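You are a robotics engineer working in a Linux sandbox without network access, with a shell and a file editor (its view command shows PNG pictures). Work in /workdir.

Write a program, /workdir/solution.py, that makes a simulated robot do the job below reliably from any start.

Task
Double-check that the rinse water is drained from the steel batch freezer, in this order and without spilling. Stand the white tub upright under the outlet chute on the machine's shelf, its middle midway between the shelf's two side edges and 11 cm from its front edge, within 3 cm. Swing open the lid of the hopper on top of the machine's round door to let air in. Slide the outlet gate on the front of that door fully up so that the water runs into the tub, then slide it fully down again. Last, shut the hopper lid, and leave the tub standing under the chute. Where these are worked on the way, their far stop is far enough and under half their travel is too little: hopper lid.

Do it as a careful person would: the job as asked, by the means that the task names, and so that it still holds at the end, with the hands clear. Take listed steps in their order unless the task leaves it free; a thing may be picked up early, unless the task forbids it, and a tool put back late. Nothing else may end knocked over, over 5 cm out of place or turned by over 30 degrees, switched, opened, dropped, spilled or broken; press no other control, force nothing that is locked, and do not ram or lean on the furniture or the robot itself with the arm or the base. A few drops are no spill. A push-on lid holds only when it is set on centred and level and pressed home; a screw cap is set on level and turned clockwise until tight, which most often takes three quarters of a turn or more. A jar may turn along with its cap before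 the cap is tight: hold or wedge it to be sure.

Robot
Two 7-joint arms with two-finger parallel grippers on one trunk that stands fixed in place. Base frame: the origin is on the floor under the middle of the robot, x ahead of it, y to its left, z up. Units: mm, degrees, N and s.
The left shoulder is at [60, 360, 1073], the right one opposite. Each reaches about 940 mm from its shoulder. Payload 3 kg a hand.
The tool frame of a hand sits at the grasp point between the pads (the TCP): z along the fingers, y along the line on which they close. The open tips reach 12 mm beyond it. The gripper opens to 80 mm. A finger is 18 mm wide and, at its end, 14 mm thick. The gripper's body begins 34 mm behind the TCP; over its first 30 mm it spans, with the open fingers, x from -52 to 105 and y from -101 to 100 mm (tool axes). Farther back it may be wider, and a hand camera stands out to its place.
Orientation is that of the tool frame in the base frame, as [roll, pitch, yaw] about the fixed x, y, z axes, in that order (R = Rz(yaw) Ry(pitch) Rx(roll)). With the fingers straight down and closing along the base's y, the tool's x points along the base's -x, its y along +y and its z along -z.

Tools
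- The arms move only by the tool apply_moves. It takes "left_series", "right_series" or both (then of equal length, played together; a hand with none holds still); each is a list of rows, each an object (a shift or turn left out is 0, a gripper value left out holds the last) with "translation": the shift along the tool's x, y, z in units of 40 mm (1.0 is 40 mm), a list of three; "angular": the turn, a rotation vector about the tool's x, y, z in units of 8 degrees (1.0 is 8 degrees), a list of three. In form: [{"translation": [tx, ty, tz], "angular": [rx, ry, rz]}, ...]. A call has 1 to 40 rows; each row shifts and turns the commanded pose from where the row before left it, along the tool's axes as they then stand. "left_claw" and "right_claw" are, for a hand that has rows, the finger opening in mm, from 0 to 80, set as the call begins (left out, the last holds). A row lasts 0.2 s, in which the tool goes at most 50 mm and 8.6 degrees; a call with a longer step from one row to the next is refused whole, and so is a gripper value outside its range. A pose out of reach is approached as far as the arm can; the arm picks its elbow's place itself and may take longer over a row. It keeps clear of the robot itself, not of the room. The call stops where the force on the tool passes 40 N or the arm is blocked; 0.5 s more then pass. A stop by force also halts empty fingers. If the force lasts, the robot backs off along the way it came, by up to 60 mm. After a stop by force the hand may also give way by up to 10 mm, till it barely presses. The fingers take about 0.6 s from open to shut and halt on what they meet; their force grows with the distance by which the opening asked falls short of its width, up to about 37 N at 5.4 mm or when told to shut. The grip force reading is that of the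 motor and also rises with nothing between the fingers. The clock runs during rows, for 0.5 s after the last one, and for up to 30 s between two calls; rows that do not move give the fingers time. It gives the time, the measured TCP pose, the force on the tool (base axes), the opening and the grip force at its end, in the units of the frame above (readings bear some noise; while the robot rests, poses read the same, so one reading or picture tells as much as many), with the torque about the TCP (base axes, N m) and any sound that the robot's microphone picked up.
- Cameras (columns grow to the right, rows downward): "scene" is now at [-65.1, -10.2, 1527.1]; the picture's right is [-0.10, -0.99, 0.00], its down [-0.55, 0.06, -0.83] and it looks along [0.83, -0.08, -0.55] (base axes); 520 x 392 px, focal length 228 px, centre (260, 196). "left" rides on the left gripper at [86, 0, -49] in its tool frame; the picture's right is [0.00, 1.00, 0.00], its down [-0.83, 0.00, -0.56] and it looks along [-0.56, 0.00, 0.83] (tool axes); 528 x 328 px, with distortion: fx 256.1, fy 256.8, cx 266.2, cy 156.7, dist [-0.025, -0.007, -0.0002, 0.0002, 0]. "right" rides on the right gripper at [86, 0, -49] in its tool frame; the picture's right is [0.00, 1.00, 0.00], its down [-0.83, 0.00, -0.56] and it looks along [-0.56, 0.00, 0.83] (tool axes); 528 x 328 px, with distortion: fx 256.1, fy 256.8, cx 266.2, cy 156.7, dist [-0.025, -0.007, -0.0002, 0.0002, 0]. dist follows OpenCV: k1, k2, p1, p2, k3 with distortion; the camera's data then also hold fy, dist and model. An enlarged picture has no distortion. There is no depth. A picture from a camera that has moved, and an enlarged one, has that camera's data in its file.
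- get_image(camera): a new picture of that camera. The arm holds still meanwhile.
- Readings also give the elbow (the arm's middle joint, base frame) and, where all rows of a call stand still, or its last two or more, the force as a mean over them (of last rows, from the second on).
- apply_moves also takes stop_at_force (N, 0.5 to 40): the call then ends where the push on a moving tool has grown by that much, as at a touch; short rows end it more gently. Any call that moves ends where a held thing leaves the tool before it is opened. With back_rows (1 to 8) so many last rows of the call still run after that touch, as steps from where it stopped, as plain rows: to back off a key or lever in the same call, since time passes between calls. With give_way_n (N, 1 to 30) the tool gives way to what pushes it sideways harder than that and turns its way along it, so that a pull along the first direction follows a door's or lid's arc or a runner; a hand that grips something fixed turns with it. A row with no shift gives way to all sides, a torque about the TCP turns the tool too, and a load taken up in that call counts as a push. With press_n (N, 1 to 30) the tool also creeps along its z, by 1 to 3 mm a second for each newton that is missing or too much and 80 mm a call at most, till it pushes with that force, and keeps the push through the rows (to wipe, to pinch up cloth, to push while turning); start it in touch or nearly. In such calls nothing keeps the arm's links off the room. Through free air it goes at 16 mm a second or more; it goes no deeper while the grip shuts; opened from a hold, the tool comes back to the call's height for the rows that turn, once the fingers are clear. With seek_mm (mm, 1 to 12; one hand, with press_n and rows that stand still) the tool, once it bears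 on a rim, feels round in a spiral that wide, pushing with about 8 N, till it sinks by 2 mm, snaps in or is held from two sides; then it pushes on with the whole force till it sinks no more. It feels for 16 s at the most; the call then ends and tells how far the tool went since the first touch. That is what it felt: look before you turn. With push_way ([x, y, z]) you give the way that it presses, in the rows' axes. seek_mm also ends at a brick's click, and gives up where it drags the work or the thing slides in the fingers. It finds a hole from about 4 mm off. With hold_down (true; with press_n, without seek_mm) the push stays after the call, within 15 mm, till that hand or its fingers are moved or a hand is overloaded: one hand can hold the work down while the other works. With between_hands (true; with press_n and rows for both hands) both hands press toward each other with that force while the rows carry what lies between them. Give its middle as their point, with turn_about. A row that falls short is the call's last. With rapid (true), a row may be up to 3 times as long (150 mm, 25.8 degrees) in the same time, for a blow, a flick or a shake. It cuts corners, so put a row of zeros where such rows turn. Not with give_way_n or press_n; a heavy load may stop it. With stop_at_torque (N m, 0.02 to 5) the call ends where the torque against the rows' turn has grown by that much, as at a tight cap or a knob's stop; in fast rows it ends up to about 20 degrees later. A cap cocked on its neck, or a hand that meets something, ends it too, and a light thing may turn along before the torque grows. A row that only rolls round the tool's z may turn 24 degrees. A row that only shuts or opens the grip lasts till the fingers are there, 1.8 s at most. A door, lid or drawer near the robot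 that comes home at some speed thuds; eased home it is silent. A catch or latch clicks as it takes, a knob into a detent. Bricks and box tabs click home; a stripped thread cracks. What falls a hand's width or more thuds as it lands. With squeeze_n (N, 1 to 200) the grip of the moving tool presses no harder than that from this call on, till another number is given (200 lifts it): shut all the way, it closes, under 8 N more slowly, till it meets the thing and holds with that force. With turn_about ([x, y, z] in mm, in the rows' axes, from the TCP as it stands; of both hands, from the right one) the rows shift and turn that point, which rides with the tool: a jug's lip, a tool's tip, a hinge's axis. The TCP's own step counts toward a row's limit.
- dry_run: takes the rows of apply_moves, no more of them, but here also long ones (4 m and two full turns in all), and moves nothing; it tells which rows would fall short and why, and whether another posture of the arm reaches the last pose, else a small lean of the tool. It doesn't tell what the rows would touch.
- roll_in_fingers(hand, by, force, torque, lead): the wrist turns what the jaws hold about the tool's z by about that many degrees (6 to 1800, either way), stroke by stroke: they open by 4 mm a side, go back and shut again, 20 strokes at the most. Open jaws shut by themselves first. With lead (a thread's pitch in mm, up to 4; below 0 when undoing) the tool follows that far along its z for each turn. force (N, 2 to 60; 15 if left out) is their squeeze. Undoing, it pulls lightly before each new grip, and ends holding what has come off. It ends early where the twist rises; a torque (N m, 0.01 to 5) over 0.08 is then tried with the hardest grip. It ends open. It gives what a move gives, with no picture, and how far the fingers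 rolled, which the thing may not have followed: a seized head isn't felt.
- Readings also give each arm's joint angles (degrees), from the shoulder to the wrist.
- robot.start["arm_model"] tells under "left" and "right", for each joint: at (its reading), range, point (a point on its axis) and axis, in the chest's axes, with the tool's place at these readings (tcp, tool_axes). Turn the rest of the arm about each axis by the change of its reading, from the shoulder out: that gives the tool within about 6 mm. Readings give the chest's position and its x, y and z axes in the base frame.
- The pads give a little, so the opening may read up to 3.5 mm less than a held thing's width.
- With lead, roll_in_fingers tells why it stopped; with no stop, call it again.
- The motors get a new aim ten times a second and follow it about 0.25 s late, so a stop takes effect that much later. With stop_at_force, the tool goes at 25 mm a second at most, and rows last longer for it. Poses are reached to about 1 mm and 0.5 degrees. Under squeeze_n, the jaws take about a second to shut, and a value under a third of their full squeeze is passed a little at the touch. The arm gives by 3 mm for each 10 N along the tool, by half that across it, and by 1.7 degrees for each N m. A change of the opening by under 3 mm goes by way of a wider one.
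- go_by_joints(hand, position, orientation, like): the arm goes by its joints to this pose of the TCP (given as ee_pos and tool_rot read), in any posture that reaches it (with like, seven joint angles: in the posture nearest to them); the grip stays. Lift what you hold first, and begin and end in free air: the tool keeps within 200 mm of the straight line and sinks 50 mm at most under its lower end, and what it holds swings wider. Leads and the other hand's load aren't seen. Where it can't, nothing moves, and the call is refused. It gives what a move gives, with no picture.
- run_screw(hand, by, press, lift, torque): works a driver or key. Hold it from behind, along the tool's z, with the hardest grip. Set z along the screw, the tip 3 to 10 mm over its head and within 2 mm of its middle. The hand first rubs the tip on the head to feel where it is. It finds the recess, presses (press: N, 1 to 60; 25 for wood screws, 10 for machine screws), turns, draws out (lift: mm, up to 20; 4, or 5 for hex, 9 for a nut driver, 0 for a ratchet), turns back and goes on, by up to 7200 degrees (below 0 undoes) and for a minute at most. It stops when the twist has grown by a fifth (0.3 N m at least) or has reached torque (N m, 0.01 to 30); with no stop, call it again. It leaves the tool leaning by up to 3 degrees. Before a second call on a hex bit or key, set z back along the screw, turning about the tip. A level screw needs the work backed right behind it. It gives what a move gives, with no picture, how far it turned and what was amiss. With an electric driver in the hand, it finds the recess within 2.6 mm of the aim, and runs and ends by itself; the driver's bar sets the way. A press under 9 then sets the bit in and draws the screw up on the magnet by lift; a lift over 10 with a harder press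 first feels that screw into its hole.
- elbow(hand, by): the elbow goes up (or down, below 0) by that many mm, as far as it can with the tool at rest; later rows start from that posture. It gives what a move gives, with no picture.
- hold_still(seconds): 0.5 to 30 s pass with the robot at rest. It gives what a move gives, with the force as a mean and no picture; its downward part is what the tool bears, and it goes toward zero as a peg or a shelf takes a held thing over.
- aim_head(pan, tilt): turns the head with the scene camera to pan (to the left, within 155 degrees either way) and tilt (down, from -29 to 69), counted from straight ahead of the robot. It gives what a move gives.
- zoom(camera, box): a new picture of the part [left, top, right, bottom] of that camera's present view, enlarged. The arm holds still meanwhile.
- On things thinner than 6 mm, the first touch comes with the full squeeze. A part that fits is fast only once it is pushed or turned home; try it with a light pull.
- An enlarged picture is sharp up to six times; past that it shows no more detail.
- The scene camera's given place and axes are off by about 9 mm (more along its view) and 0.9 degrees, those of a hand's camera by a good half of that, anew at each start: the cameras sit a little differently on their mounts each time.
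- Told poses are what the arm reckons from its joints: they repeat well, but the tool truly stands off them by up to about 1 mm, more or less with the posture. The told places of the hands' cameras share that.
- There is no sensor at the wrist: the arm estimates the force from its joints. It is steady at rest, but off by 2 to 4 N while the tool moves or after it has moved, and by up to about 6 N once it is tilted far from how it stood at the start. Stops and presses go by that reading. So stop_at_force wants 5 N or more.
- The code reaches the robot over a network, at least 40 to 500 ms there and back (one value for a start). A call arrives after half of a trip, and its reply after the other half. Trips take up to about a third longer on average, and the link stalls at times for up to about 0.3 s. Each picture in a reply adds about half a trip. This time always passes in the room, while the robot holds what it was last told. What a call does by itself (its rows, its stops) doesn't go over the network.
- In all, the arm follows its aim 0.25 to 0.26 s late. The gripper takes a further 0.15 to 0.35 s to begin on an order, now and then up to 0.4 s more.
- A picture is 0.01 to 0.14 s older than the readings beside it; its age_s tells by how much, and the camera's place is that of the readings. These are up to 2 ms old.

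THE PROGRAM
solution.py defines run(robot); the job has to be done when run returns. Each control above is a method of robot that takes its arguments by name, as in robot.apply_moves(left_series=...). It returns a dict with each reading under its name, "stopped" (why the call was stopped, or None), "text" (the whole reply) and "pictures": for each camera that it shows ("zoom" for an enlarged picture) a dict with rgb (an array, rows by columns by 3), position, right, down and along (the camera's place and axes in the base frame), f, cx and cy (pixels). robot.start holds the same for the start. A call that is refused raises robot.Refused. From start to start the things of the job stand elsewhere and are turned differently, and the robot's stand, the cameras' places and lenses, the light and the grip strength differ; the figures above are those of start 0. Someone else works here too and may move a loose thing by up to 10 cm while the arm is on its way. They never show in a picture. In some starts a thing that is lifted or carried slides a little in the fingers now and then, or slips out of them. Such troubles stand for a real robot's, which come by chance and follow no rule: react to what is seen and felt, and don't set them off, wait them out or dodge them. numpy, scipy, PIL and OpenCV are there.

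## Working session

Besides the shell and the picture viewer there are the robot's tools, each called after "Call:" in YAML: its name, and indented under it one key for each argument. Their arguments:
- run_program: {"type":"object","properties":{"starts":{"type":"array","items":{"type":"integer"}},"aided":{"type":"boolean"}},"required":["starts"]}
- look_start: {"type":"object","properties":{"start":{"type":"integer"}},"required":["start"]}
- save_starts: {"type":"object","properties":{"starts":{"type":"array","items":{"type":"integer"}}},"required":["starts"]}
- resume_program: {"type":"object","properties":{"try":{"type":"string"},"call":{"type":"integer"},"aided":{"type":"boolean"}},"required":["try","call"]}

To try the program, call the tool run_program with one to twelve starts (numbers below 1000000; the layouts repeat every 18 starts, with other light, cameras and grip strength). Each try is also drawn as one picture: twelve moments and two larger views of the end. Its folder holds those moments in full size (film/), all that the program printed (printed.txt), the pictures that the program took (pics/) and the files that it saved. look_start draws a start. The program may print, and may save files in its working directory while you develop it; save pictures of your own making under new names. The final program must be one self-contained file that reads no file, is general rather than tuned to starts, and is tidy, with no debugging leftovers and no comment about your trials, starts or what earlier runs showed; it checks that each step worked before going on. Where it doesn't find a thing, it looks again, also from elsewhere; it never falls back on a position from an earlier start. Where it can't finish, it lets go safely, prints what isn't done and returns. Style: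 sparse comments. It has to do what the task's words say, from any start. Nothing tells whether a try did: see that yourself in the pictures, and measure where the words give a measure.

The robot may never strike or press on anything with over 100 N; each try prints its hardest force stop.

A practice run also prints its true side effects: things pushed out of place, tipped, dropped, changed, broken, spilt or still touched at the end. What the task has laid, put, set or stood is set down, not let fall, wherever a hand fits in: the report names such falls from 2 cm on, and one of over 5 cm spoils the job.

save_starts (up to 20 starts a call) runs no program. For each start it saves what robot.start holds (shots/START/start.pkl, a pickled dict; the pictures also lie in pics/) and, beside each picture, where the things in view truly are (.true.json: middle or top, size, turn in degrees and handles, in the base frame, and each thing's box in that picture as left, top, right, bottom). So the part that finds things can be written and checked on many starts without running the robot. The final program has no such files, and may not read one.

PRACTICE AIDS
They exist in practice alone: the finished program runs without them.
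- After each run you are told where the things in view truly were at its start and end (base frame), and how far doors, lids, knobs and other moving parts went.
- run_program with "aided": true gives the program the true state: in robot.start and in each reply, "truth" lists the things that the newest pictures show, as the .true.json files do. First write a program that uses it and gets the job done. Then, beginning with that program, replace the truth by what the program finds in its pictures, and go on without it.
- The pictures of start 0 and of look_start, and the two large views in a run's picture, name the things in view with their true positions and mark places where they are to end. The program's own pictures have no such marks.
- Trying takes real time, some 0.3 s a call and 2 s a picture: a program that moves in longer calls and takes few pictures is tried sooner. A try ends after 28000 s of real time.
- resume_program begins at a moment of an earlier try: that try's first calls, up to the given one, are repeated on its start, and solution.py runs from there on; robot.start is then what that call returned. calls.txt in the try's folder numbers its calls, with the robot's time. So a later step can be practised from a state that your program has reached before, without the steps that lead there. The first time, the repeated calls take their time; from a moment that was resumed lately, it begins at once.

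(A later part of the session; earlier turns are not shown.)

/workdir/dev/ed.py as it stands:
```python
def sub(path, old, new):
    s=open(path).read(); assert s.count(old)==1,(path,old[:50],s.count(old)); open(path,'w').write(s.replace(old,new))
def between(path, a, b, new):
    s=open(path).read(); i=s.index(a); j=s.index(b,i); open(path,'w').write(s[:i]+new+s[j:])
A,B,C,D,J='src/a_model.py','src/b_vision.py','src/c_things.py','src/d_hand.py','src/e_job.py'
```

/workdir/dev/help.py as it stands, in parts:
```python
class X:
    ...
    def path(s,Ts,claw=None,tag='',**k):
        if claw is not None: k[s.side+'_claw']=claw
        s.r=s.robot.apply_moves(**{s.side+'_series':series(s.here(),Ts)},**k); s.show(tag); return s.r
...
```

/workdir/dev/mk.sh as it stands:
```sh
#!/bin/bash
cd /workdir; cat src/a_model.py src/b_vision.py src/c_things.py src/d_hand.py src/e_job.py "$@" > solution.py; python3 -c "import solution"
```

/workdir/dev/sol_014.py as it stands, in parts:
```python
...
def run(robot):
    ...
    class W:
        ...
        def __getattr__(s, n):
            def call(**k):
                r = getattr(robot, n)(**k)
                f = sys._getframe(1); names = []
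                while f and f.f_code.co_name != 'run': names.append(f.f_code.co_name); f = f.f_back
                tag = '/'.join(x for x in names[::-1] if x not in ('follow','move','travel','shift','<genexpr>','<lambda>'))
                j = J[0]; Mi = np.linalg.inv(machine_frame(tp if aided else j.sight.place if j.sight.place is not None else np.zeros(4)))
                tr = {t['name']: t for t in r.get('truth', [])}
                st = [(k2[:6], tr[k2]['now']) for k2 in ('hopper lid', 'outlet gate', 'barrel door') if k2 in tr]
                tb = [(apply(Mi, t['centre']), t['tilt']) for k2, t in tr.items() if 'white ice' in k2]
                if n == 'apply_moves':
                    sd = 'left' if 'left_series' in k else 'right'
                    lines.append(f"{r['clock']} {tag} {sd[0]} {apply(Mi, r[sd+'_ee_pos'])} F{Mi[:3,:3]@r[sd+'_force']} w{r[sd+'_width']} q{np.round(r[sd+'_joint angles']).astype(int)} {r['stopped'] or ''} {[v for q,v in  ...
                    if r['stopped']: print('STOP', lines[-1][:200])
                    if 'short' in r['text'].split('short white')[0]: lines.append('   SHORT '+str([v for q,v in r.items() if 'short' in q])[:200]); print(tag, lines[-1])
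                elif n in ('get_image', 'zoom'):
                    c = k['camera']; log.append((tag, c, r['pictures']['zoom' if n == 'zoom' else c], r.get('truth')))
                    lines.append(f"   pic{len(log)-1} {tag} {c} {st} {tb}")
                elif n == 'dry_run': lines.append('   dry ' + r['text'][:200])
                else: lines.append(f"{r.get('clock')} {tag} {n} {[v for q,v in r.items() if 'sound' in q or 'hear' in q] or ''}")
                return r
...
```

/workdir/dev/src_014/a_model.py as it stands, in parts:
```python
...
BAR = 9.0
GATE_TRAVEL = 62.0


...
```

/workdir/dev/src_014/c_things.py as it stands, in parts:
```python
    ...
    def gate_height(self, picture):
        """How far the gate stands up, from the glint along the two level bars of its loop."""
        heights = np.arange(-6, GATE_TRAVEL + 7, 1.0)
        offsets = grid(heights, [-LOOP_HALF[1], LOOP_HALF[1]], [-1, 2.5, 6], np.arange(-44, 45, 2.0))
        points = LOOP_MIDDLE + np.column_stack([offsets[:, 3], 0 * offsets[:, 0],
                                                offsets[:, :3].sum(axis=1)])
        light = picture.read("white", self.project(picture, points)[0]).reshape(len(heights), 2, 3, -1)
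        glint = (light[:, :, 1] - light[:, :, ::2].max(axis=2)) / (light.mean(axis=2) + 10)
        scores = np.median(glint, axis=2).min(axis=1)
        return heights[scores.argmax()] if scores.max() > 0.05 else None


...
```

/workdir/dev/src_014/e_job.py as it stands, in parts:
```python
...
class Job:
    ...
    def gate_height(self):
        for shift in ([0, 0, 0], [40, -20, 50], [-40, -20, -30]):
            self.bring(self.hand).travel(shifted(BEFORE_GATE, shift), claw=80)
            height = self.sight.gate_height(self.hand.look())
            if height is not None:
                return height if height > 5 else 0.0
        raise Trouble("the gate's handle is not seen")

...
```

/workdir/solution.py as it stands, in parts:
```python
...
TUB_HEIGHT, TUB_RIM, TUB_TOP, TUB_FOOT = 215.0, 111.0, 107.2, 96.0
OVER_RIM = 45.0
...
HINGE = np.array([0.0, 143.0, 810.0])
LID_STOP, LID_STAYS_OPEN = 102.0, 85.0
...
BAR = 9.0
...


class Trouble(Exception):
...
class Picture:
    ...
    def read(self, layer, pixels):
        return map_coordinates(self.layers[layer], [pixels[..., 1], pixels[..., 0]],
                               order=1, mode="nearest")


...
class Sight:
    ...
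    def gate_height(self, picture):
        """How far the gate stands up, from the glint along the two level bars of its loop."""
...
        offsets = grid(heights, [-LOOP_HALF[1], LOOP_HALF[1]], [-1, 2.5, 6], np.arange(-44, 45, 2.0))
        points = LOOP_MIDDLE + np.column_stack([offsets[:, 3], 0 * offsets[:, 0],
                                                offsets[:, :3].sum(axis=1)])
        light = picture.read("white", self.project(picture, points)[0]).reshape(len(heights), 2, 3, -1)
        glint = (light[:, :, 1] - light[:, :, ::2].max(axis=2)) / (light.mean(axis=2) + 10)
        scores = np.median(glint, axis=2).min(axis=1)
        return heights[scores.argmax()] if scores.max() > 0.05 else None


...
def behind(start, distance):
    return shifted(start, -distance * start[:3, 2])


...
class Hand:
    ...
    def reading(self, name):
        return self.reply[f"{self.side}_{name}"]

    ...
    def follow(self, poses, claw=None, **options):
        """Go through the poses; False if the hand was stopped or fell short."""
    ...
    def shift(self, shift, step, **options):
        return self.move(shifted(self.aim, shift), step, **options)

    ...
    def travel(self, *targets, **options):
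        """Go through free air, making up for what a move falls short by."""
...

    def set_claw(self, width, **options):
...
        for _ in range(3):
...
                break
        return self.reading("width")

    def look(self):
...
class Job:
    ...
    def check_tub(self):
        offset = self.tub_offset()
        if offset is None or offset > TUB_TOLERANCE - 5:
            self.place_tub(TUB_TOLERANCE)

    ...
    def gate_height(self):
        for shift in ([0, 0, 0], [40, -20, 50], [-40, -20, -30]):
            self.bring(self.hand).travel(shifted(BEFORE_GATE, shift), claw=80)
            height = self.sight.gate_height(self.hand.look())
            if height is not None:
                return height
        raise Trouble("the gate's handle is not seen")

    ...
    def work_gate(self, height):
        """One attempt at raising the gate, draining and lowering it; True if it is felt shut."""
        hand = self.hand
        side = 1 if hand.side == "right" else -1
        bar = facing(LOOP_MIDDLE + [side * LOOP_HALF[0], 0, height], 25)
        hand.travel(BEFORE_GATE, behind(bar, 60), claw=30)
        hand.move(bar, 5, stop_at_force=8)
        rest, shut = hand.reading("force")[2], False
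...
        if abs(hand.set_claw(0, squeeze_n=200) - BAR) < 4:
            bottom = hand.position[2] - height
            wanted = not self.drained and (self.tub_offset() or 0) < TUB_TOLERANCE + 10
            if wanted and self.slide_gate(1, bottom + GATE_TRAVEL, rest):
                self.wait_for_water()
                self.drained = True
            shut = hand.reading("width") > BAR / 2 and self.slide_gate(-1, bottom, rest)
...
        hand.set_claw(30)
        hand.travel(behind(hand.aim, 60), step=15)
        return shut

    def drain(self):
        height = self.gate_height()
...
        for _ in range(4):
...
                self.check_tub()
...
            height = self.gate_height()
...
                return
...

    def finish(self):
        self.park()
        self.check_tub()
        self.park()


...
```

Call:
resume_program:
  try: "024_start114"
  call: 73
  aided: true

```text
start 114: the program ran to its end; ended at 122 s after 1 calls; force stops 1, the hardest at 40 N; side effects: none; picture: runs/028_start114/film.png
truly, at the start (base frame, mm): short white ice cream tub middle [600.0, 25.0, 638.0], turned 96.0 degrees; batch freezer shelf top [624.0, -37.0, 530.0], turned -45.0 degrees; hopper lid middle [677.0, 15.0, 1340.0], turned to -0.0 degrees (shut 0.0, open 102.0); outlet gate middle [670.0, 8.0, 1074.0], slid to -0.0 (shut 0.0, open 62.0); blue pack of wipes middle [691.0, 333.0, 1439.0], turned -35.0 degrees; upper left door latch middle [643.0, 154.0, 1229.0], turned to -0.0 degrees (shut 0.0, open 110.0); model ice cream cone middle [716.0, 206.0, 1450.0], turned -45.0 degrees; upper right door latch middle [815.0, -19.0, 1229.0], turned to 0.0 degrees (shut 0.0, open 110.0); lower left door latch middle [643.0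, 154.0, 985.0], turned to -0.0 degrees (shut 0.0, open 110.0)
truly, at the end (base frame, mm): short white ice cream tub middle [593.0, -67.0, 638.0], turned 105.0 degrees; batch freezer shelf top [624.0, -37.0, 530.0], turned -45.0 degrees; hopper lid middle [736.0, 74.0, 1407.0], turned to 102.0 degrees (shut 0.0, open 102.0); outlet gate middle [670.0, 8.0, 1074.0], slid to -0.0 (shut 0.0, open 62.0); upper right door latch middle [815.0, -19.0, 1229.0], turned to 0.0 degrees (shut 0.0, open 110.0); cold key middle [597.0, 244.0, 1300.0], slid to -0.0 (shut 0.0, open 2.0); faster key middle [597.0, 244.0, 1319.0], slid to -0.0 (shut 0.0, open 2.0); green start key middle [597.0, 244.0, 1282.0], slid to -0.0 (shut 0.0, open 2.0); barrel door middle [728.0, 58.0, 1098.0], turned to 0.0 degrees (shut 0.0, open 100.0); temperature key middle [611.0, 230.0, 1300.0], slid to -0.0 (shut 0.0, open 2.0); slower key middle [611.0, 230.0, 1319.0], slid to -0.0 (shut 0.0, open 2.0); red stop key middle [611.0, 230.0, 1282.0], slid to -0.0 (shut 0.0, open 2.0); upper left door latch middle [643.0, 154.0, 1229.0], turned to -0.0 degrees (shut 0.0, open 110.0); blue pack of wipes middle [691.0, 333.0, 1439.0], turned -35.0 degrees; lower right door latch middle [815.0, -19.0, 985.0], turned to 0.0 degrees (shut 0.0, open 110.0); model ice cream cone middle [716.0, 206.0, 1450.0], turned -45.0 degrees
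truly, parts that move: hopper lid turns from 0 (shut) to 102 (open) degrees: -0 at the start, -0 to 102 on the way, 102 at the end; outlet gate slides from 0 (shut) to 62 (open) mm: -0 at the start, -0 to -0 on the way, -0 at the end; upper left door latch turns from 0 (shut) to 110 (open) degrees: -0 at the start, -0 to -0 on the way, -0 at the end; upper right door latch turns from 0 (shut) to 110 (open) degrees: 0 at the start, 0 to 0 on the way, 0 at the end; lower left door latch turns from 0 (shut) to 110 (open) degrees: -0 at the start, -0 to -0 on the way, -0 at the end; barrel door turns from 0 (shut) to 100 (open) degrees: 0 at the start, 0 to 0.1 on the way, 0 at the end; lower right door latch turns from 0 (shut) to 110 (open) degrees: 0 at the start, 0 to 0 on the way, 0 at the end; cold key slides from 0 (shut) to 2 (open) mm: -0 at the start, -0 to -0 on the way, -0 at the end
start 120.7 [664.1, -81.1, 1230.2] [178.2, 64.9, -136.4] [-2.7, -1.7, -0.5] [0.36, -0.04, -0.05] 9.2 29.4 -0.0 stopped in row 1 (right hand): the force on the tool passed its limit at 40 N (the readings are from after the stop); the commanded pose is now the measured one [96.8, -5.2, -67.8, 115.6, 75.0, 13.2, -85.4]
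['clock: 120.7', 'right_ee_pos: [664.1, -81.1, 1230.2]', 'right_tool_rot: [178.2, 64.9, -136.4]', 'right_force: [-2.7, -1.7, -0.5]', 'right_mean force: [-4.23, -2.55, -2.08]', 'right_torque: [0.36, -0.04, -0.05]', 'right_width: 9.2', 'right_grip_force: 29.4', 'right_joint angles: [96.8, -5.2, -67.8, 115.6, 75.0, 13.2, -85.4]', 'right_elbow: [135.9, -348.9, 1391.1]', "right joints allow a turn about the tool's z of: [200.0, -230.0]", 'stops so far: 1, the hardest at 40 N', 'stopped in row 1 (right hand): the force on the tool passed its limit at 40 N (the readings are from after the stop); the commanded pose is now the measured one']
hold 121.8 [664.0, -81.2, 1230.1] [179.2, 64.9, -135.4] [-3.4, -0.2, -1.9] [0.26, -0.3, -0.28] 9.6 17.6 -0.0 None [96.9, -5.2, -67.8, 115.6, 75.1, 13.0, -85.8]
```

Call:
resume_program:
  try: "024_start114"
  call: 93
  aided: true

```text
start 114: the program ran to its end; ended at 160 s after 1 calls; force stops 1, the hardest at 40 N; side effects: gate is still touched; picture: runs/029_start114/film.png
truly, at the start (base frame, mm): short white ice cream tub middle [600.0, 25.0, 638.0], turned 96.0 degrees; batch freezer shelf top [624.0, -37.0, 530.0], turned -45.0 degrees; hopper lid middle [677.0, 15.0, 1340.0], turned to -0.0 degrees (shut 0.0, open 102.0); outlet gate middle [670.0, 8.0, 1074.0], slid to -0.0 (shut 0.0, open 62.0); blue pack of wipes middle [691.0, 333.0, 1439.0], turned -35.0 degrees; upper left door latch middle [643.0, 154.0, 1229.0], turned to -0.0 degrees (shut 0.0, open 110.0); model ice cream cone middle [716.0, 206.0, 1450.0], turned -45.0 degrees; upper right door latch middle [815.0, -19.0, 1229.0], turned to 0.0 degrees (shut 0.0, open 110.0); lower left door latch middle [643.0, 154.0, 985.0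], turned to -0.0 degrees (shut 0.0, open 110.0)
truly, at the end (base frame, mm): short white ice cream tub middle [593.0, -67.0, 638.0], turned 105.0 degrees; hopper lid middle [735.0, 73.0, 1407.0], turned to 102.0 degrees (shut 0.0, open 102.0); outlet gate middle [670.0, 7.0, 1104.0], slid to 30.2 (shut 0.0, open 62.0); upper right door latch middle [815.0, -19.0, 1229.0], turned to 0.0 degrees (shut 0.0, open 110.0); faster key middle [597.0, 244.0, 1319.0], slid to -0.0 (shut 0.0, open 2.0); green start key middle [597.0, 244.0, 1282.0], slid to -0.0 (shut 0.0, open 2.0); slower key middle [611.0, 230.0, 1319.0], slid to -0.0 (shut 0.0, open 2.0); red stop key middle [611.0, 230.0, 1282.0], slid to -0.0 (shut 0.0, open 2.0); barrel door middle [727.0, 58.0, 1098.0], turned to 0.2 degrees (shut 0.0, open 100.0); upper left door latch middle [643.0, 154.0, 1229.0], turned to -0.0 degrees (shut 0.0, open 110.0); blue pack of wipes middle [691.0, 333.0, 1439.0], turned -35.0 degrees; lower right door latch middle [815.0, -19.0, 985.0], turned to 0.0 degrees (shut 0.0, open 110.0); model ice cream cone middle [716.0, 206.0, 1450.0], turned -45.0 degrees; lower left door latch middle [643.0, 154.0, 985.0], turned to -0.0 degrees (shut 0.0, open 110.0)
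truly, parts that move: hopper lid turns from 0 (shut) to 102 (open) degrees: -0 at the start, -0 to 102 on the way, 102 at the end; outlet gate slides from 0 (shut) to 62 (open) mm: -0 at the start, -0 to 62 on the way, 30.2 at the end; upper left door latch turns from 0 (shut) to 110 (open) degrees: -0 at the start, -0 to -0 on the way, -0 at the end; upper right door latch turns from 0 (shut) to 110 (open) degrees: 0 at the start, 0 to 0 on the way, 0 at the end; lower left door latch turns from 0 (shut) to 110 (open) degrees: -0 at the start, -0 to -0 on the way, -0 at the end; cold key slides from 0 (shut) to 2 (open) mm: -0 at the start, -0 to -0 on the way, -0 at the end; faster key slides from 0 (shut) to 2 (open) mm: -0 at the start, -0 to -0 on the way, -0 at the end; green start key slides from 0 (shut) to 2 (open) mm: -0 at the start, -0 to -0 on the way, -0 at the end
start 158.7 [663.5, -82.4, 1256.1] [177.3, 65.0, -137.2] [-4.0, -0.4, -0.4] [0.29, -0.06, -0.38] 9.2 27.8 30.2 None [91.1, -7.5, -61.6, 115.3, 65.0, 12.8, -76.3]
['clock: 158.7', 'right_ee_pos: [663.5, -82.4, 1256.1]', 'right_tool_rot: [177.3, 65.0, -137.2]', 'right_force: [-4.0, -0.4, -0.4]', 'right_torque: [0.29, -0.06, -0.38]', 'right_width: 9.2', 'right_grip_force: 27.8', 'right_joint angles: [91.1, -7.5, -61.6, 115.3, 65.0, 12.8, -76.3]', 'right_elbow: [133.0, -361.0, 1391.0]', "right joints allow a turn about the tool's z of: [190.0, -230.0]", 'stops so far: 1, the hardest at 40 N']
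hold 159.7 [663.4, -82.4, 1256.1] [179.1, 65.1, -135.5] [-3.5, -2.0, -1.2] [0.02, -0.37, -0.23] 9.8 1.6 30.2 None [91.2, -7.5, -61.6, 115.4, 65.0, 12.4, -76.9]
```

```bash
cd /workdir && python3 - <<'EOF'
import sys; sys.path.insert(0,'dev')
from ed import *
sub(D, '''    def set_claw(self, width, **options):
        self.follow([self.aim] * 5, claw=width, **options)
        return self.reading("width")
''', '''    def set_claw(self, width, **options):
        """Open or shut the fingers, once more if a stop halts them on the way."""
        for _ in range(3):
            if self.follow([self.aim] * 5, claw=width, **options):
                break
        return self.reading("width")
''')
import glob
for p in (B, C):
    s = open(p).read()
    if 'np.arange(-6, GATE_TRAVEL + 7, 1.0)' in s:
        sub(p, 'np.arange(-6, GATE_TRAVEL + 7, 1.0)', 'np.arange(-6, GATE_TRAVEL + 7, 0.25)')
sub(J, '''                return height if height > 5 else 0.0
''', '''                return height
''')
sub(J, '''        rest, shut = hand.reading("force")[2], False
        if abs(''', '''        rest, shut = hand.reading("force")[2], False
        hand.set_claw(0, squeeze_n=6)
        if abs(''')
sub(J, '''        hand.set_claw(30)
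        hand.travel(behind(hand.aim, 60), step=15)
        return shut
''', '''        # Sinking a little while the fingers open keeps them from taking the gate up with them.
        hand.shift([0, 0, -1], 0.25, claw=30)
        hand.set_claw(30)
        hand.travel(behind(hand.aim, 60), step=15)
        return shut
''')
between(J, '    def drain(self):', '    def finish(self):', '''    def drain(self):
        height = self.gate_height()
        lowest = height if height < GATE_DOUBT else 0.0
        for _ in range(4):
            if height < GATE_DOUBT and not self.drained:
                self.check_tub()
            felt_shut = self.work_gate(max(0, height - lowest))
            height = self.gate_height()
            if self.drained and felt_shut and height < lowest + 1.2:
                return
        if height >= GATE_DOUBT:
            raise Trouble("the gate is not shut")
        if not self.drained:
            raise Trouble("the gate would not go fully up")

''')
sub(A, 'GATE_TRAVEL = 62.0\n', 'GATE_TRAVEL, GATE_DOUBT = 62.0, 4.0\n')
sub(A, '''OVER_RIM = 45.0
HOOK_FREE, HOOK_BEARING = 80.0, 87.0
CLEAR_OF_CHUTE = -30.0
''', '''OVER_RIM = 45.0
HOOK_FREE, HOOK_BEARING = 80.0, 87.0  # from the tub's middle to the shut fingers inside it
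CLEAR_OF_CHUTE = -30.0  # the tub's y up to which the hand has room to grip its rim
''')
EOF
grep -n "0.25)" src/*.py | head; sed -i "s/ w{r\[sd+'_width'\]} q/ w{r[sd+'_width']}\/{r[sd+'_grip_force']} q/" dev/wrap.py; dev/mk.sh dev/wrap.py; wc -l solution.py
```

```text
src/b_vision.py:28:        hidden = (flat[..., 1] > self.fingers) & (np.abs(flat[..., 0]) > 0.25)
src/b_vision.py:130:        steps = np.arange(-23, 23.1, 0.25)
src/c_things.py:22:        return seen.sum() > 15 and (contrast[seen] > 0.25).mean() > 0.6
src/c_things.py:37:        heights = np.arange(-6, GATE_TRAVEL + 7, 0.25)
803 solution.py
```

Call:
run_program:
  starts: [113,114,110,117,118,119]
  aided: true

```text
start 113: the program ran to its end; ended at 234 s after 122 calls; force stops 0; side effects: none; picture: runs/030_start113/film.png
truly, at the start (base frame, mm): short white ice cream tub middle [624.0, 11.0, 638.0], turned 55.0 degrees; batch freezer shelf top [624.0, -37.0, 530.0], turned -45.0 degrees; hopper lid middle [677.0, 15.0, 1340.0], turned to -0.0 degrees (shut 0.0, open 102.0); outlet gate middle [670.0, 8.0, 1074.0], slid to -0.0 (shut 0.0, open 62.0); blue pack of wipes middle [692.0, 334.0, 1439.0], turned -35.0 degrees; upper left door latch middle [643.0, 154.0, 1229.0], turned to -0.0 degrees (shut 0.0, open 110.0); model ice cream cone middle [717.0, 206.0, 1450.0], turned -45.0 degrees; upper right door latch middle [815.0, -19.0, 1229.0], turned to 0.0 degrees (shut 0.0, open 110.0); lower left door latch middle [643.0, 154.0, 985.0], turned to -0.0 degrees (shut 0.0, open 110.0)
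truly, at the end (base frame, mm): short white ice cream tub middle [593.0, -67.0, 638.0], turned 61.0 degrees; batch freezer shelf top [624.0, -37.0, 530.0], turned -45.0 degrees; hopper lid middle [676.0, 14.0, 1340.0], turned to -0.0 degrees (shut 0.0, open 102.0); outlet gate middle [670.0, 7.0, 1074.0], slid to -0.0 (shut 0.0, open 62.0); blue pack of wipes middle [692.0, 334.0, 1439.0], turned -35.0 degrees; upper left door latch middle [643.0, 154.0, 1229.0], turned to -0.0 degrees (shut 0.0, open 110.0); model ice cream cone middle [717.0, 206.0, 1450.0], turned -45.0 degrees; upper right door latch middle [815.0, -19.0, 1229.0], turned to 0.0 degrees (shut 0.0, open 110.0); lower left door latch middle [643.0, 154.0, 985.0], turned to -0.0 degrees (shut 0.0, open 110.0)
truly, parts that move: hopper lid turns from 0 (shut) to 102 (open) degrees: -0 at the start, -0 to 102 on the way, -0 at the end; outlet gate slides from 0 (shut) to 62 (open) mm: -0 at the start, -0 to 62 on the way, -0 at the end; upper left door latch turns from 0 (shut) to 110 (open) degrees: -0 at the start, -0 to -0 on the way, -0 at the end; upper right door latch turns from 0 (shut) to 110 (open) degrees: 0 at the start, 0 to 0 on the way, 0 at the end; lower left door latch turns from 0 (shut) to 110 (open) degrees: -0 at the start, -0 to -0 on the way, -0 at the end; barrel door turns from 0 (shut) to 100 (open) degrees: 0 at the start, 0 to 0.8 on the way, 0.4 at the end; cold key slides from 0 (shut) to 2 (open) mm: -0 at the start, -0 to -0 on the way, -0 at the end; faster key slides from 0 (shut) to 2 (open) mm: -0 at the start, -0 to -0 on the way, -0 at the end
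Done: the water is drained into the tub; gate and lid are shut.
err [ 0.9  1.3 -1.1] -0.16 1.0

start 114: the program ran to its end; ended at 179 s after 104 calls; force stops 1, the hardest at 40 N; side effects: none; picture: runs/030_start114/film.png
truly, at the start (base frame, mm): short white ice cream tub middle [600.0, 25.0, 638.0], turned 96.0 degrees; batch freezer shelf top [624.0, -37.0, 530.0], turned -45.0 degrees; hopper lid middle [677.0, 15.0, 1340.0], turned to -0.0 degrees (shut 0.0, open 102.0); outlet gate middle [670.0, 8.0, 1074.0], slid to -0.0 (shut 0.0, open 62.0); blue pack of wipes middle [691.0, 333.0, 1439.0], turned -35.0 degrees; upper left door latch middle [643.0, 154.0, 1229.0], turned to -0.0 degrees (shut 0.0, open 110.0); model ice cream cone middle [716.0, 206.0, 1450.0], turned -45.0 degrees; upper right door latch middle [815.0, -19.0, 1229.0], turned to 0.0 degrees (shut 0.0, open 110.0); lower left door latch middle [643.0, 154.0, 985.0], turned to -0.0 degrees (shut 0.0, open 110.0)
truly, at the end (base frame, mm): short white ice cream tub middle [592.0, -67.0, 638.0], turned 103.0 degrees; batch freezer shelf top [624.0, -37.0, 530.0], turned -45.0 degrees; hopper lid middle [734.0, 72.0, 1407.0], turned to 102.0 degrees (shut 0.0, open 102.0); outlet gate middle [669.0, 5.0, 1074.0], slid to -0.0 (shut 0.0, open 62.0); cold key middle [597.0, 244.0, 1300.0], slid to -0.0 (shut 0.0, open 2.0); faster key middle [597.0, 244.0, 1319.0], slid to -0.0 (shut 0.0, open 2.0); green start key middle [597.0, 244.0, 1282.0], slid to -0.0 (shut 0.0, open 2.0); temperature key middle [611.0, 230.0, 1300.0], slid to -0.0 (shut 0.0, open 2.0); slower key middle [611.0, 230.0, 1319.0], slid to -0.0 (shut 0.0, open 2.0); red stop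 key middle [611.0, 230.0, 1282.0], slid to -0.0 (shut 0.0, open 2.0); blue pack of wipes middle [691.0, 333.0, 1439.0], turned -35.0 degrees; upper left door latch middle [643.0, 154.0, 1229.0], turned to -0.0 degrees (shut 0.0, open 110.0); upper right door latch middle [815.0, -19.0, 1229.0], turned to 0.0 degrees (shut 0.0, open 110.0); barrel door middle [726.0, 56.0, 1098.0], turned to 0.8 degrees (shut 0.0, open 100.0); model ice cream cone middle [716.0, 206.0, 1450.0], turned -45.0 degrees; lower right door latch middle [815.0, -19.0, 985.0], turned to 0.0 degrees (shut 0.0, open 110.0)
truly, parts that move: hopper lid turns from 0 (shut) to 102 (open) degrees: -0 at the start, -0 to 102 on the way, 102 at the end; outlet gate slides from 0 (shut) to 62 (open) mm: -0 at the start, -0 to 62 on the way, -0 at the end; upper left door latch turns from 0 (shut) to 110 (open) degrees: -0 at the start, -0 to -0 on the way, -0 at the end; upper right door latch turns from 0 (shut) to 110 (open) degrees: 0 at the start, 0 to 0 on the way, 0 at the end; lower left door latch turns from 0 (shut) to 110 (open) degrees: -0 at the start, -0 to -0 on the way, -0 at the end; barrel door turns from 0 (shut) to 100 (open) degrees: 0 at the start, 0 to 0.8 on the way, 0.8 at the end; cold key slides from 0 (shut) to 2 (open) mm: -0 at the start, -0 to -0 on the way, -0 at the end; faster key slides from 0 (shut) to 2 (open) mm: -0 at the start, -0 to -0 on the way, -0 at the end
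STOP 170.0 drain/work_gate r [ 59.3  -4.1 691. ] F[-1.8 -1.3  0.2] w29.6/0.1 q[ 99  -5 -70 116  78  12 -89] stopped in row 2 (right hand): the force on the tool passed its limit at 40 N (the readings are f
Stopped: the right arm met something (stopped in row 2 (right hand): the force on the tool passed its limit at 40 N (the readings are from after the stop); the commanded pose is now the measured one). Not done: slide the gate up, drain the water, slide the gate down; shut the hopper lid; leave the tub under the chute, with the hands clear
err [ 1.3 -0.1  0.1] 0.1 1.1

start 110: the program ran to its end; ended at 215 s after 122 calls; force stops 0; side effects: none; picture: runs/030_start110/film.png
truly, at the start (base frame, mm): short white ice cream tub middle [606.0, 66.0, 638.0], turned 5.0 degrees; hopper lid middle [641.0, 50.0, 1340.0], turned to -0.0 degrees (shut 0.0, open 102.0); outlet gate middle [635.0, 43.0, 1074.0], slid to -0.0 (shut 0.0, open 62.0); upper left door latch middle [608.0, 189.0, 1229.0], turned to -0.0 degrees (shut 0.0, open 110.0); blue pack of wipes middle [666.0, 324.0, 1439.0], turned -35.0 degrees; model ice cream cone middle [692.0, 197.0, 1450.0], turned -45.0 degrees
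truly, at the end (base frame, mm): short white ice cream tub middle [556.0, -33.0, 638.0], turned 22.0 degrees; batch freezer shelf top [589.0, -2.0, 530.0], turned -45.0 degrees; hopper lid middle [641.0, 50.0, 1340.0], turned to -0.0 degrees (shut 0.0, open 102.0); outlet gate middle [635.0, 43.0, 1074.0], slid to -0.0 (shut 0.0, open 62.0); upper left door latch middle [608.0, 189.0, 1229.0], turned to -0.0 degrees (shut 0.0, open 110.0); blue pack of wipes middle [666.0, 324.0, 1439.0], turned -35.0 degrees; model ice cream cone middle [692.0, 197.0, 1450.0], turned -45.0 degrees
truly, parts that move: hopper lid turns from 0 (shut) to 102 (open) degrees: -0 at the start, -0 to 102 on the way, -0 at the end; outlet gate slides from 0 (shut) to 62 (open) mm: -0 at the start, -0 to 62 on the way, -0 at the end; upper left door latch turns from 0 (shut) to 110 (open) degrees: -0 at the start, -0 to -0 on the way, -0 at the end; barrel door turns from 0 (shut) to 100 (open) degrees: 0 at the start, 0 to 0.1 on the way, 0 at the end; cold key slides from 0 (shut) to 2 (open) mm: -0 at the start, -0 to -0 on the way, -0 at the end; faster key slides from 0 (shut) to 2 (open) mm: -0 at the start, -0 to -0 on the way, -0 at the end; green start key slides from 0 (shut) to 2 (open) mm: -0 at the start, -0 to -0 on the way, -0 at the end; temperature key slides from 0 (shut) to 2 (open) mm: -0 at the start, -0 to -0 on the way, -0 at the end
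Done: the water is drained into the tub; gate and lid are shut.
err [-0.2 -0.9  1. ] -0.03 1.0

start 117: the program ran to its end; ended at 199 s after 101 calls; force stops 1, the hardest at 40 N; side effects: none; picture: runs/030_start117/film.png
truly, at the start (base frame, mm): short white ice cream tub middle [615.0, 48.0, 638.0], turned 107.0 degrees; batch freezer shelf top [624.0, -37.0, 530.0], turned -45.0 degrees; hopper lid middle [677.0, 15.0, 1340.0], turned to -0.0 degrees (shut 0.0, open 102.0); outlet gate middle [670.0, 8.0, 1074.0], slid to -0.0 (shut 0.0, open 62.0); upper left door latch middle [643.0, 154.0, 1229.0], turned to -0.0 degrees (shut 0.0, open 110.0); blue pack of wipes middle [716.0, 274.0, 1439.0], turned -35.0 degrees; model ice cream cone middle [742.0, 146.0, 1450.0], turned -45.0 degrees; upper right door latch middle [815.0, -19.0, 1229.0], turned to 0.0 degrees (shut 0.0, open 110.0); lower left door latch middle [643.0, 154.0, 985.0], turned to -0.0 degrees (shut 0.0, open 110.0)
truly, at the end (base frame, mm): short white ice cream tub middle [588.0, -72.0, 638.0], turned 109.0 degrees; batch freezer shelf top [624.0, -37.0, 530.0], turned -45.0 degrees; hopper lid middle [734.0, 72.0, 1407.0], turned to 102.0 degrees (shut 0.0, open 102.0); outlet gate middle [669.0, 5.0, 1074.0], slid to -0.0 (shut 0.0, open 62.0); cold key middle [597.0, 244.0, 1300.0], slid to -0.0 (shut 0.0, open 2.0); faster key middle [597.0, 244.0, 1319.0], slid to -0.0 (shut 0.0, open 2.0); green start key middle [597.0, 244.0, 1282.0], slid to -0.0 (shut 0.0, open 2.0); temperature key middle [611.0, 230.0, 1300.0], slid to -0.0 (shut 0.0, open 2.0); slower key middle [611.0, 230.0, 1319.0], slid to -0.0 (shut 0.0, open 2.0); red stop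 key middle [611.0, 230.0, 1282.0], slid to -0.0 (shut 0.0, open 2.0); upper left door latch middle [643.0, 154.0, 1229.0], turned to 0.0 degrees (shut 0.0, open 110.0); upper right door latch middle [815.0, -19.0, 1229.0], turned to 0.0 degrees (shut 0.0, open 110.0); blue pack of wipes middle [716.0, 274.0, 1439.0], turned -35.0 degrees; barrel door middle [726.0, 56.0, 1098.0], turned to 0.8 degrees (shut 0.0, open 100.0); model ice cream cone middle [742.0, 146.0, 1450.0], turned -45.0 degrees; lower right door latch middle [815.0, -19.0, 985.0], turned to 0.0 degrees (shut 0.0, open 110.0)
truly, parts that move: hopper lid turns from 0 (shut) to 102 (open) degrees: -0 at the start, -0 to 102 on the way, 102 at the end; outlet gate slides from 0 (shut) to 62 (open) mm: -0 at the start, -0 to 62 on the way, -0 at the end; upper left door latch turns from 0 (shut) to 110 (open) degrees: -0 at the start, -0 to -0 on the way, 0 at the end; upper right door latch turns from 0 (shut) to 110 (open) degrees: 0 at the start, 0 to 0 on the way, 0 at the end; lower left door latch turns from 0 (shut) to 110 (open) degrees: -0 at the start, -0 to -0 on the way, -0 at the end; barrel door turns from 0 (shut) to 100 (open) degrees: 0 at the start, 0 to 0.8 on the way, 0.8 at the end; cold key slides from 0 (shut) to 2 (open) mm: -0 at the start, -0 to -0 on the way, -0 at the end; faster key slides from 0 (shut) to 2 (open) mm: -0 at the start, -0 to -0 on the way, -0 at the end
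STOP 189.2 drain/work_gate r [ 60.7  -7.  692.6] F[-0.3 -0.3 -4.2] w33.0/0.0 q[ 84  -4 -56 116  82  14 -91] stopped in row 2 (right hand): the force on the tool passed its limit at 40 N (the readings are f
Stopped: the right arm met something (stopped in row 2 (right hand): the force on the tool passed its limit at 40 N (the readings are from after the stop); the commanded pose is now the measured one). Not done: slide the gate up, drain the water, slide the gate down; shut the hopper lid; leave the tub under the chute, with the hands clear
err [ 0.6 -0.2  0.5] -0.11 1.1

start 118: the program ran to its end; ended at 256 s after 138 calls; force stops 0; side effects: none; picture: runs/030_start118/film.png
truly, at the start (base frame, mm): short white ice cream tub middle [648.0, 48.0, 638.0], turned -163.0 degrees; batch freezer shelf top [660.0, -2.0, 530.0], turned -45.0 degrees; hopper lid middle [712.0, 50.0, 1340.0], turned to -0.0 degrees (shut 0.0, open 102.0); outlet gate middle [705.0, 43.0, 1074.0], slid to -0.0 (shut 0.0, open 62.0); upper left door latch middle [679.0, 189.0, 1229.0], turned to -0.0 degrees (shut 0.0, open 110.0); blue pack of wipes middle [739.0, 322.0, 1439.0], turned -35.0 degrees; model ice cream cone middle [764.0, 194.0, 1450.0], turned -45.0 degrees; lower left door latch middle [679.0, 189.0, 985.0], turned to -0.0 degrees (shut 0.0, open 110.0)
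truly, at the end (base frame, mm): short white ice cream tub middle [629.0, -34.0, 638.0], turned -159.0 degrees; batch freezer shelf top [660.0, -2.0, 530.0], turned -45.0 degrees; hopper lid middle [712.0, 50.0, 1340.0], turned to -0.0 degrees (shut 0.0, open 102.0); outlet gate middle [705.0, 43.0, 1074.0], slid to -0.0 (shut 0.0, open 62.0); upper left door latch middle [679.0, 189.0, 1229.0], turned to -0.0 degrees (shut 0.0, open 110.0); blue pack of wipes middle [739.0, 322.0, 1439.0], turned -35.0 degrees; model ice cream cone middle [764.0, 194.0, 1450.0], turned -45.0 degrees; lower left door latch middle [679.0, 189.0, 985.0], turned to -0.0 degrees (shut 0.0, open 110.0)
truly, parts that move: hopper lid turns from 0 (shut) to 102 (open) degrees: -0 at the start, -0 to 102 on the way, -0 at the end; outlet gate slides from 0 (shut) to 62 (open) mm: -0 at the start, -0 to 62 on the way, -0 at the end; upper left door latch turns from 0 (shut) to 110 (open) degrees: -0 at the start, -0 to -0 on the way, -0 at the end; lower left door latch turns from 0 (shut) to 110 (open) degrees: -0 at the start, -0 to -0 on the way, -0 at the end; barrel door turns from 0 (shut) to 100 (open) degrees: 0 at the start, 0 to 0.7 on the way, 0 at the end; cold key slides from 0 (shut) to 2 (open) mm: -0 at the start, -0 to -0 on the way, -0 at the end; faster key slides from 0 (shut) to 2 (open) mm: -0 at the start, -0 to -0 on the way, -0 at the end; green start key slides from 0 (shut) to 2 (open) mm: -0 at the start, -0 to -0 on the way, -0 at the end
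STOP 235.7 shut_lid/swing_lid l [ -0.4   4.9 867.1] F[-0.8 -4.3 -0.9] w11.1/0.2 q[-91 -37 103  65 -17  68  63] stopped in row 4 (left hand): the held thing left the tool; the commanded pose is now the meas
Done: the water is drained into the tub; gate and lid are shut.
err [ 0.8 -0.1 -0.5] 0.02 1.0

start 119: the program ran to its end; ended at 210 s after 122 calls; force stops 0; side effects: none; picture: runs/030_start119/film.png
truly, at the start (base frame, mm): short white ice cream tub middle [669.0, -48.0, 638.0], turned 115.0 degrees; hopper lid middle [689.0, -68.0, 1340.0], turned to -0.0 degrees (shut 0.0, open 102.0); outlet gate middle [679.0, -68.0, 1074.0], slid to -0.0 (shut 0.0, open 62.0); upper right door latch middle [763.0, -190.0, 1229.0], turned to 0.0 degrees (shut 0.0, open 110.0); upper left door latch middle [763.0, 54.0, 1229.0], turned to -0.0 degrees (shut 0.0, open 110.0); barrel door middle [756.0, -73.0, 1098.0], turned to 0.0 degrees (shut 0.0, open 100.0); lower right door latch middle [763.0, -190.0, 985.0], turned to 0.0 degrees (shut 0.0, open 110.0); blue pack of wipes middle [900.0, 97.0, 1439.0], turned -80.0 degrees
truly, at the end (base frame, mm): short white ice cream tub middle [572.0, -68.0, 638.0], turned 117.0 degrees; batch freezer shelf top [615.0, -68.0, 530.0], turned -90.0 degrees; hopper lid middle [689.0, -68.0, 1340.0], turned to -0.0 degrees (shut 0.0, open 102.0); outlet gate middle [679.0, -68.0, 1074.0], slid to -0.0 (shut 0.0, open 62.0); upper right door latch middle [763.0, -190.0, 1229.0], turned to 0.0 degrees (shut 0.0, open 110.0); upper left door latch middle [763.0, 54.0, 1229.0], turned to -0.0 degrees (shut 0.0, open 110.0); barrel door middle [755.0, -73.0, 1098.0], turned to 0.2 degrees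 (shut 0.0, open 100.0); lower right door latch middle [763.0, -190.0, 985.0], turned to 0.0 degrees (shut 0.0, open 110.0); blue pack of wipes middle [900.0, 97.0, 1439.0], turned -80.0 degrees
truly, parts that move: hopper lid turns from 0 (shut) to 102 (open) degrees: -0 at the start, -0 to 102 on the way, -0 at the end; outlet gate slides from 0 (shut) to 62 (open) mm: -0 at the start, -0 to 62 on the way, -0 at the end; upper right door latch turns from 0 (shut) to 110 (open) degrees: 0 at the start, 0 to 0 on the way, 0 at the end; upper left door latch turns from 0 (shut) to 110 (open) degrees: -0 at the start, -0 to -0 on the way, -0 at the end; barrel door turns from 0 (shut) to 100 (open) degrees: 0 at the start, 0 to 0.4 on the way, 0.2 at the end; lower right door latch turns from 0 (shut) to 110 (open) degrees: 0 at the start, 0 to 0 on the way, 0 at the end; cold key slides from 0 (shut) to 2 (open) mm: -0 at the start, -0 to -0 on the way, -0 at the end; faster key slides from 0 (shut) to 2 (open) mm: -0 at the start, -0 to -0 on the way, -0 at the end
Done: the water is drained into the tub; gate and lid are shut.
err [-0.2 -0.2 -0.3] 0.1 1.2
```

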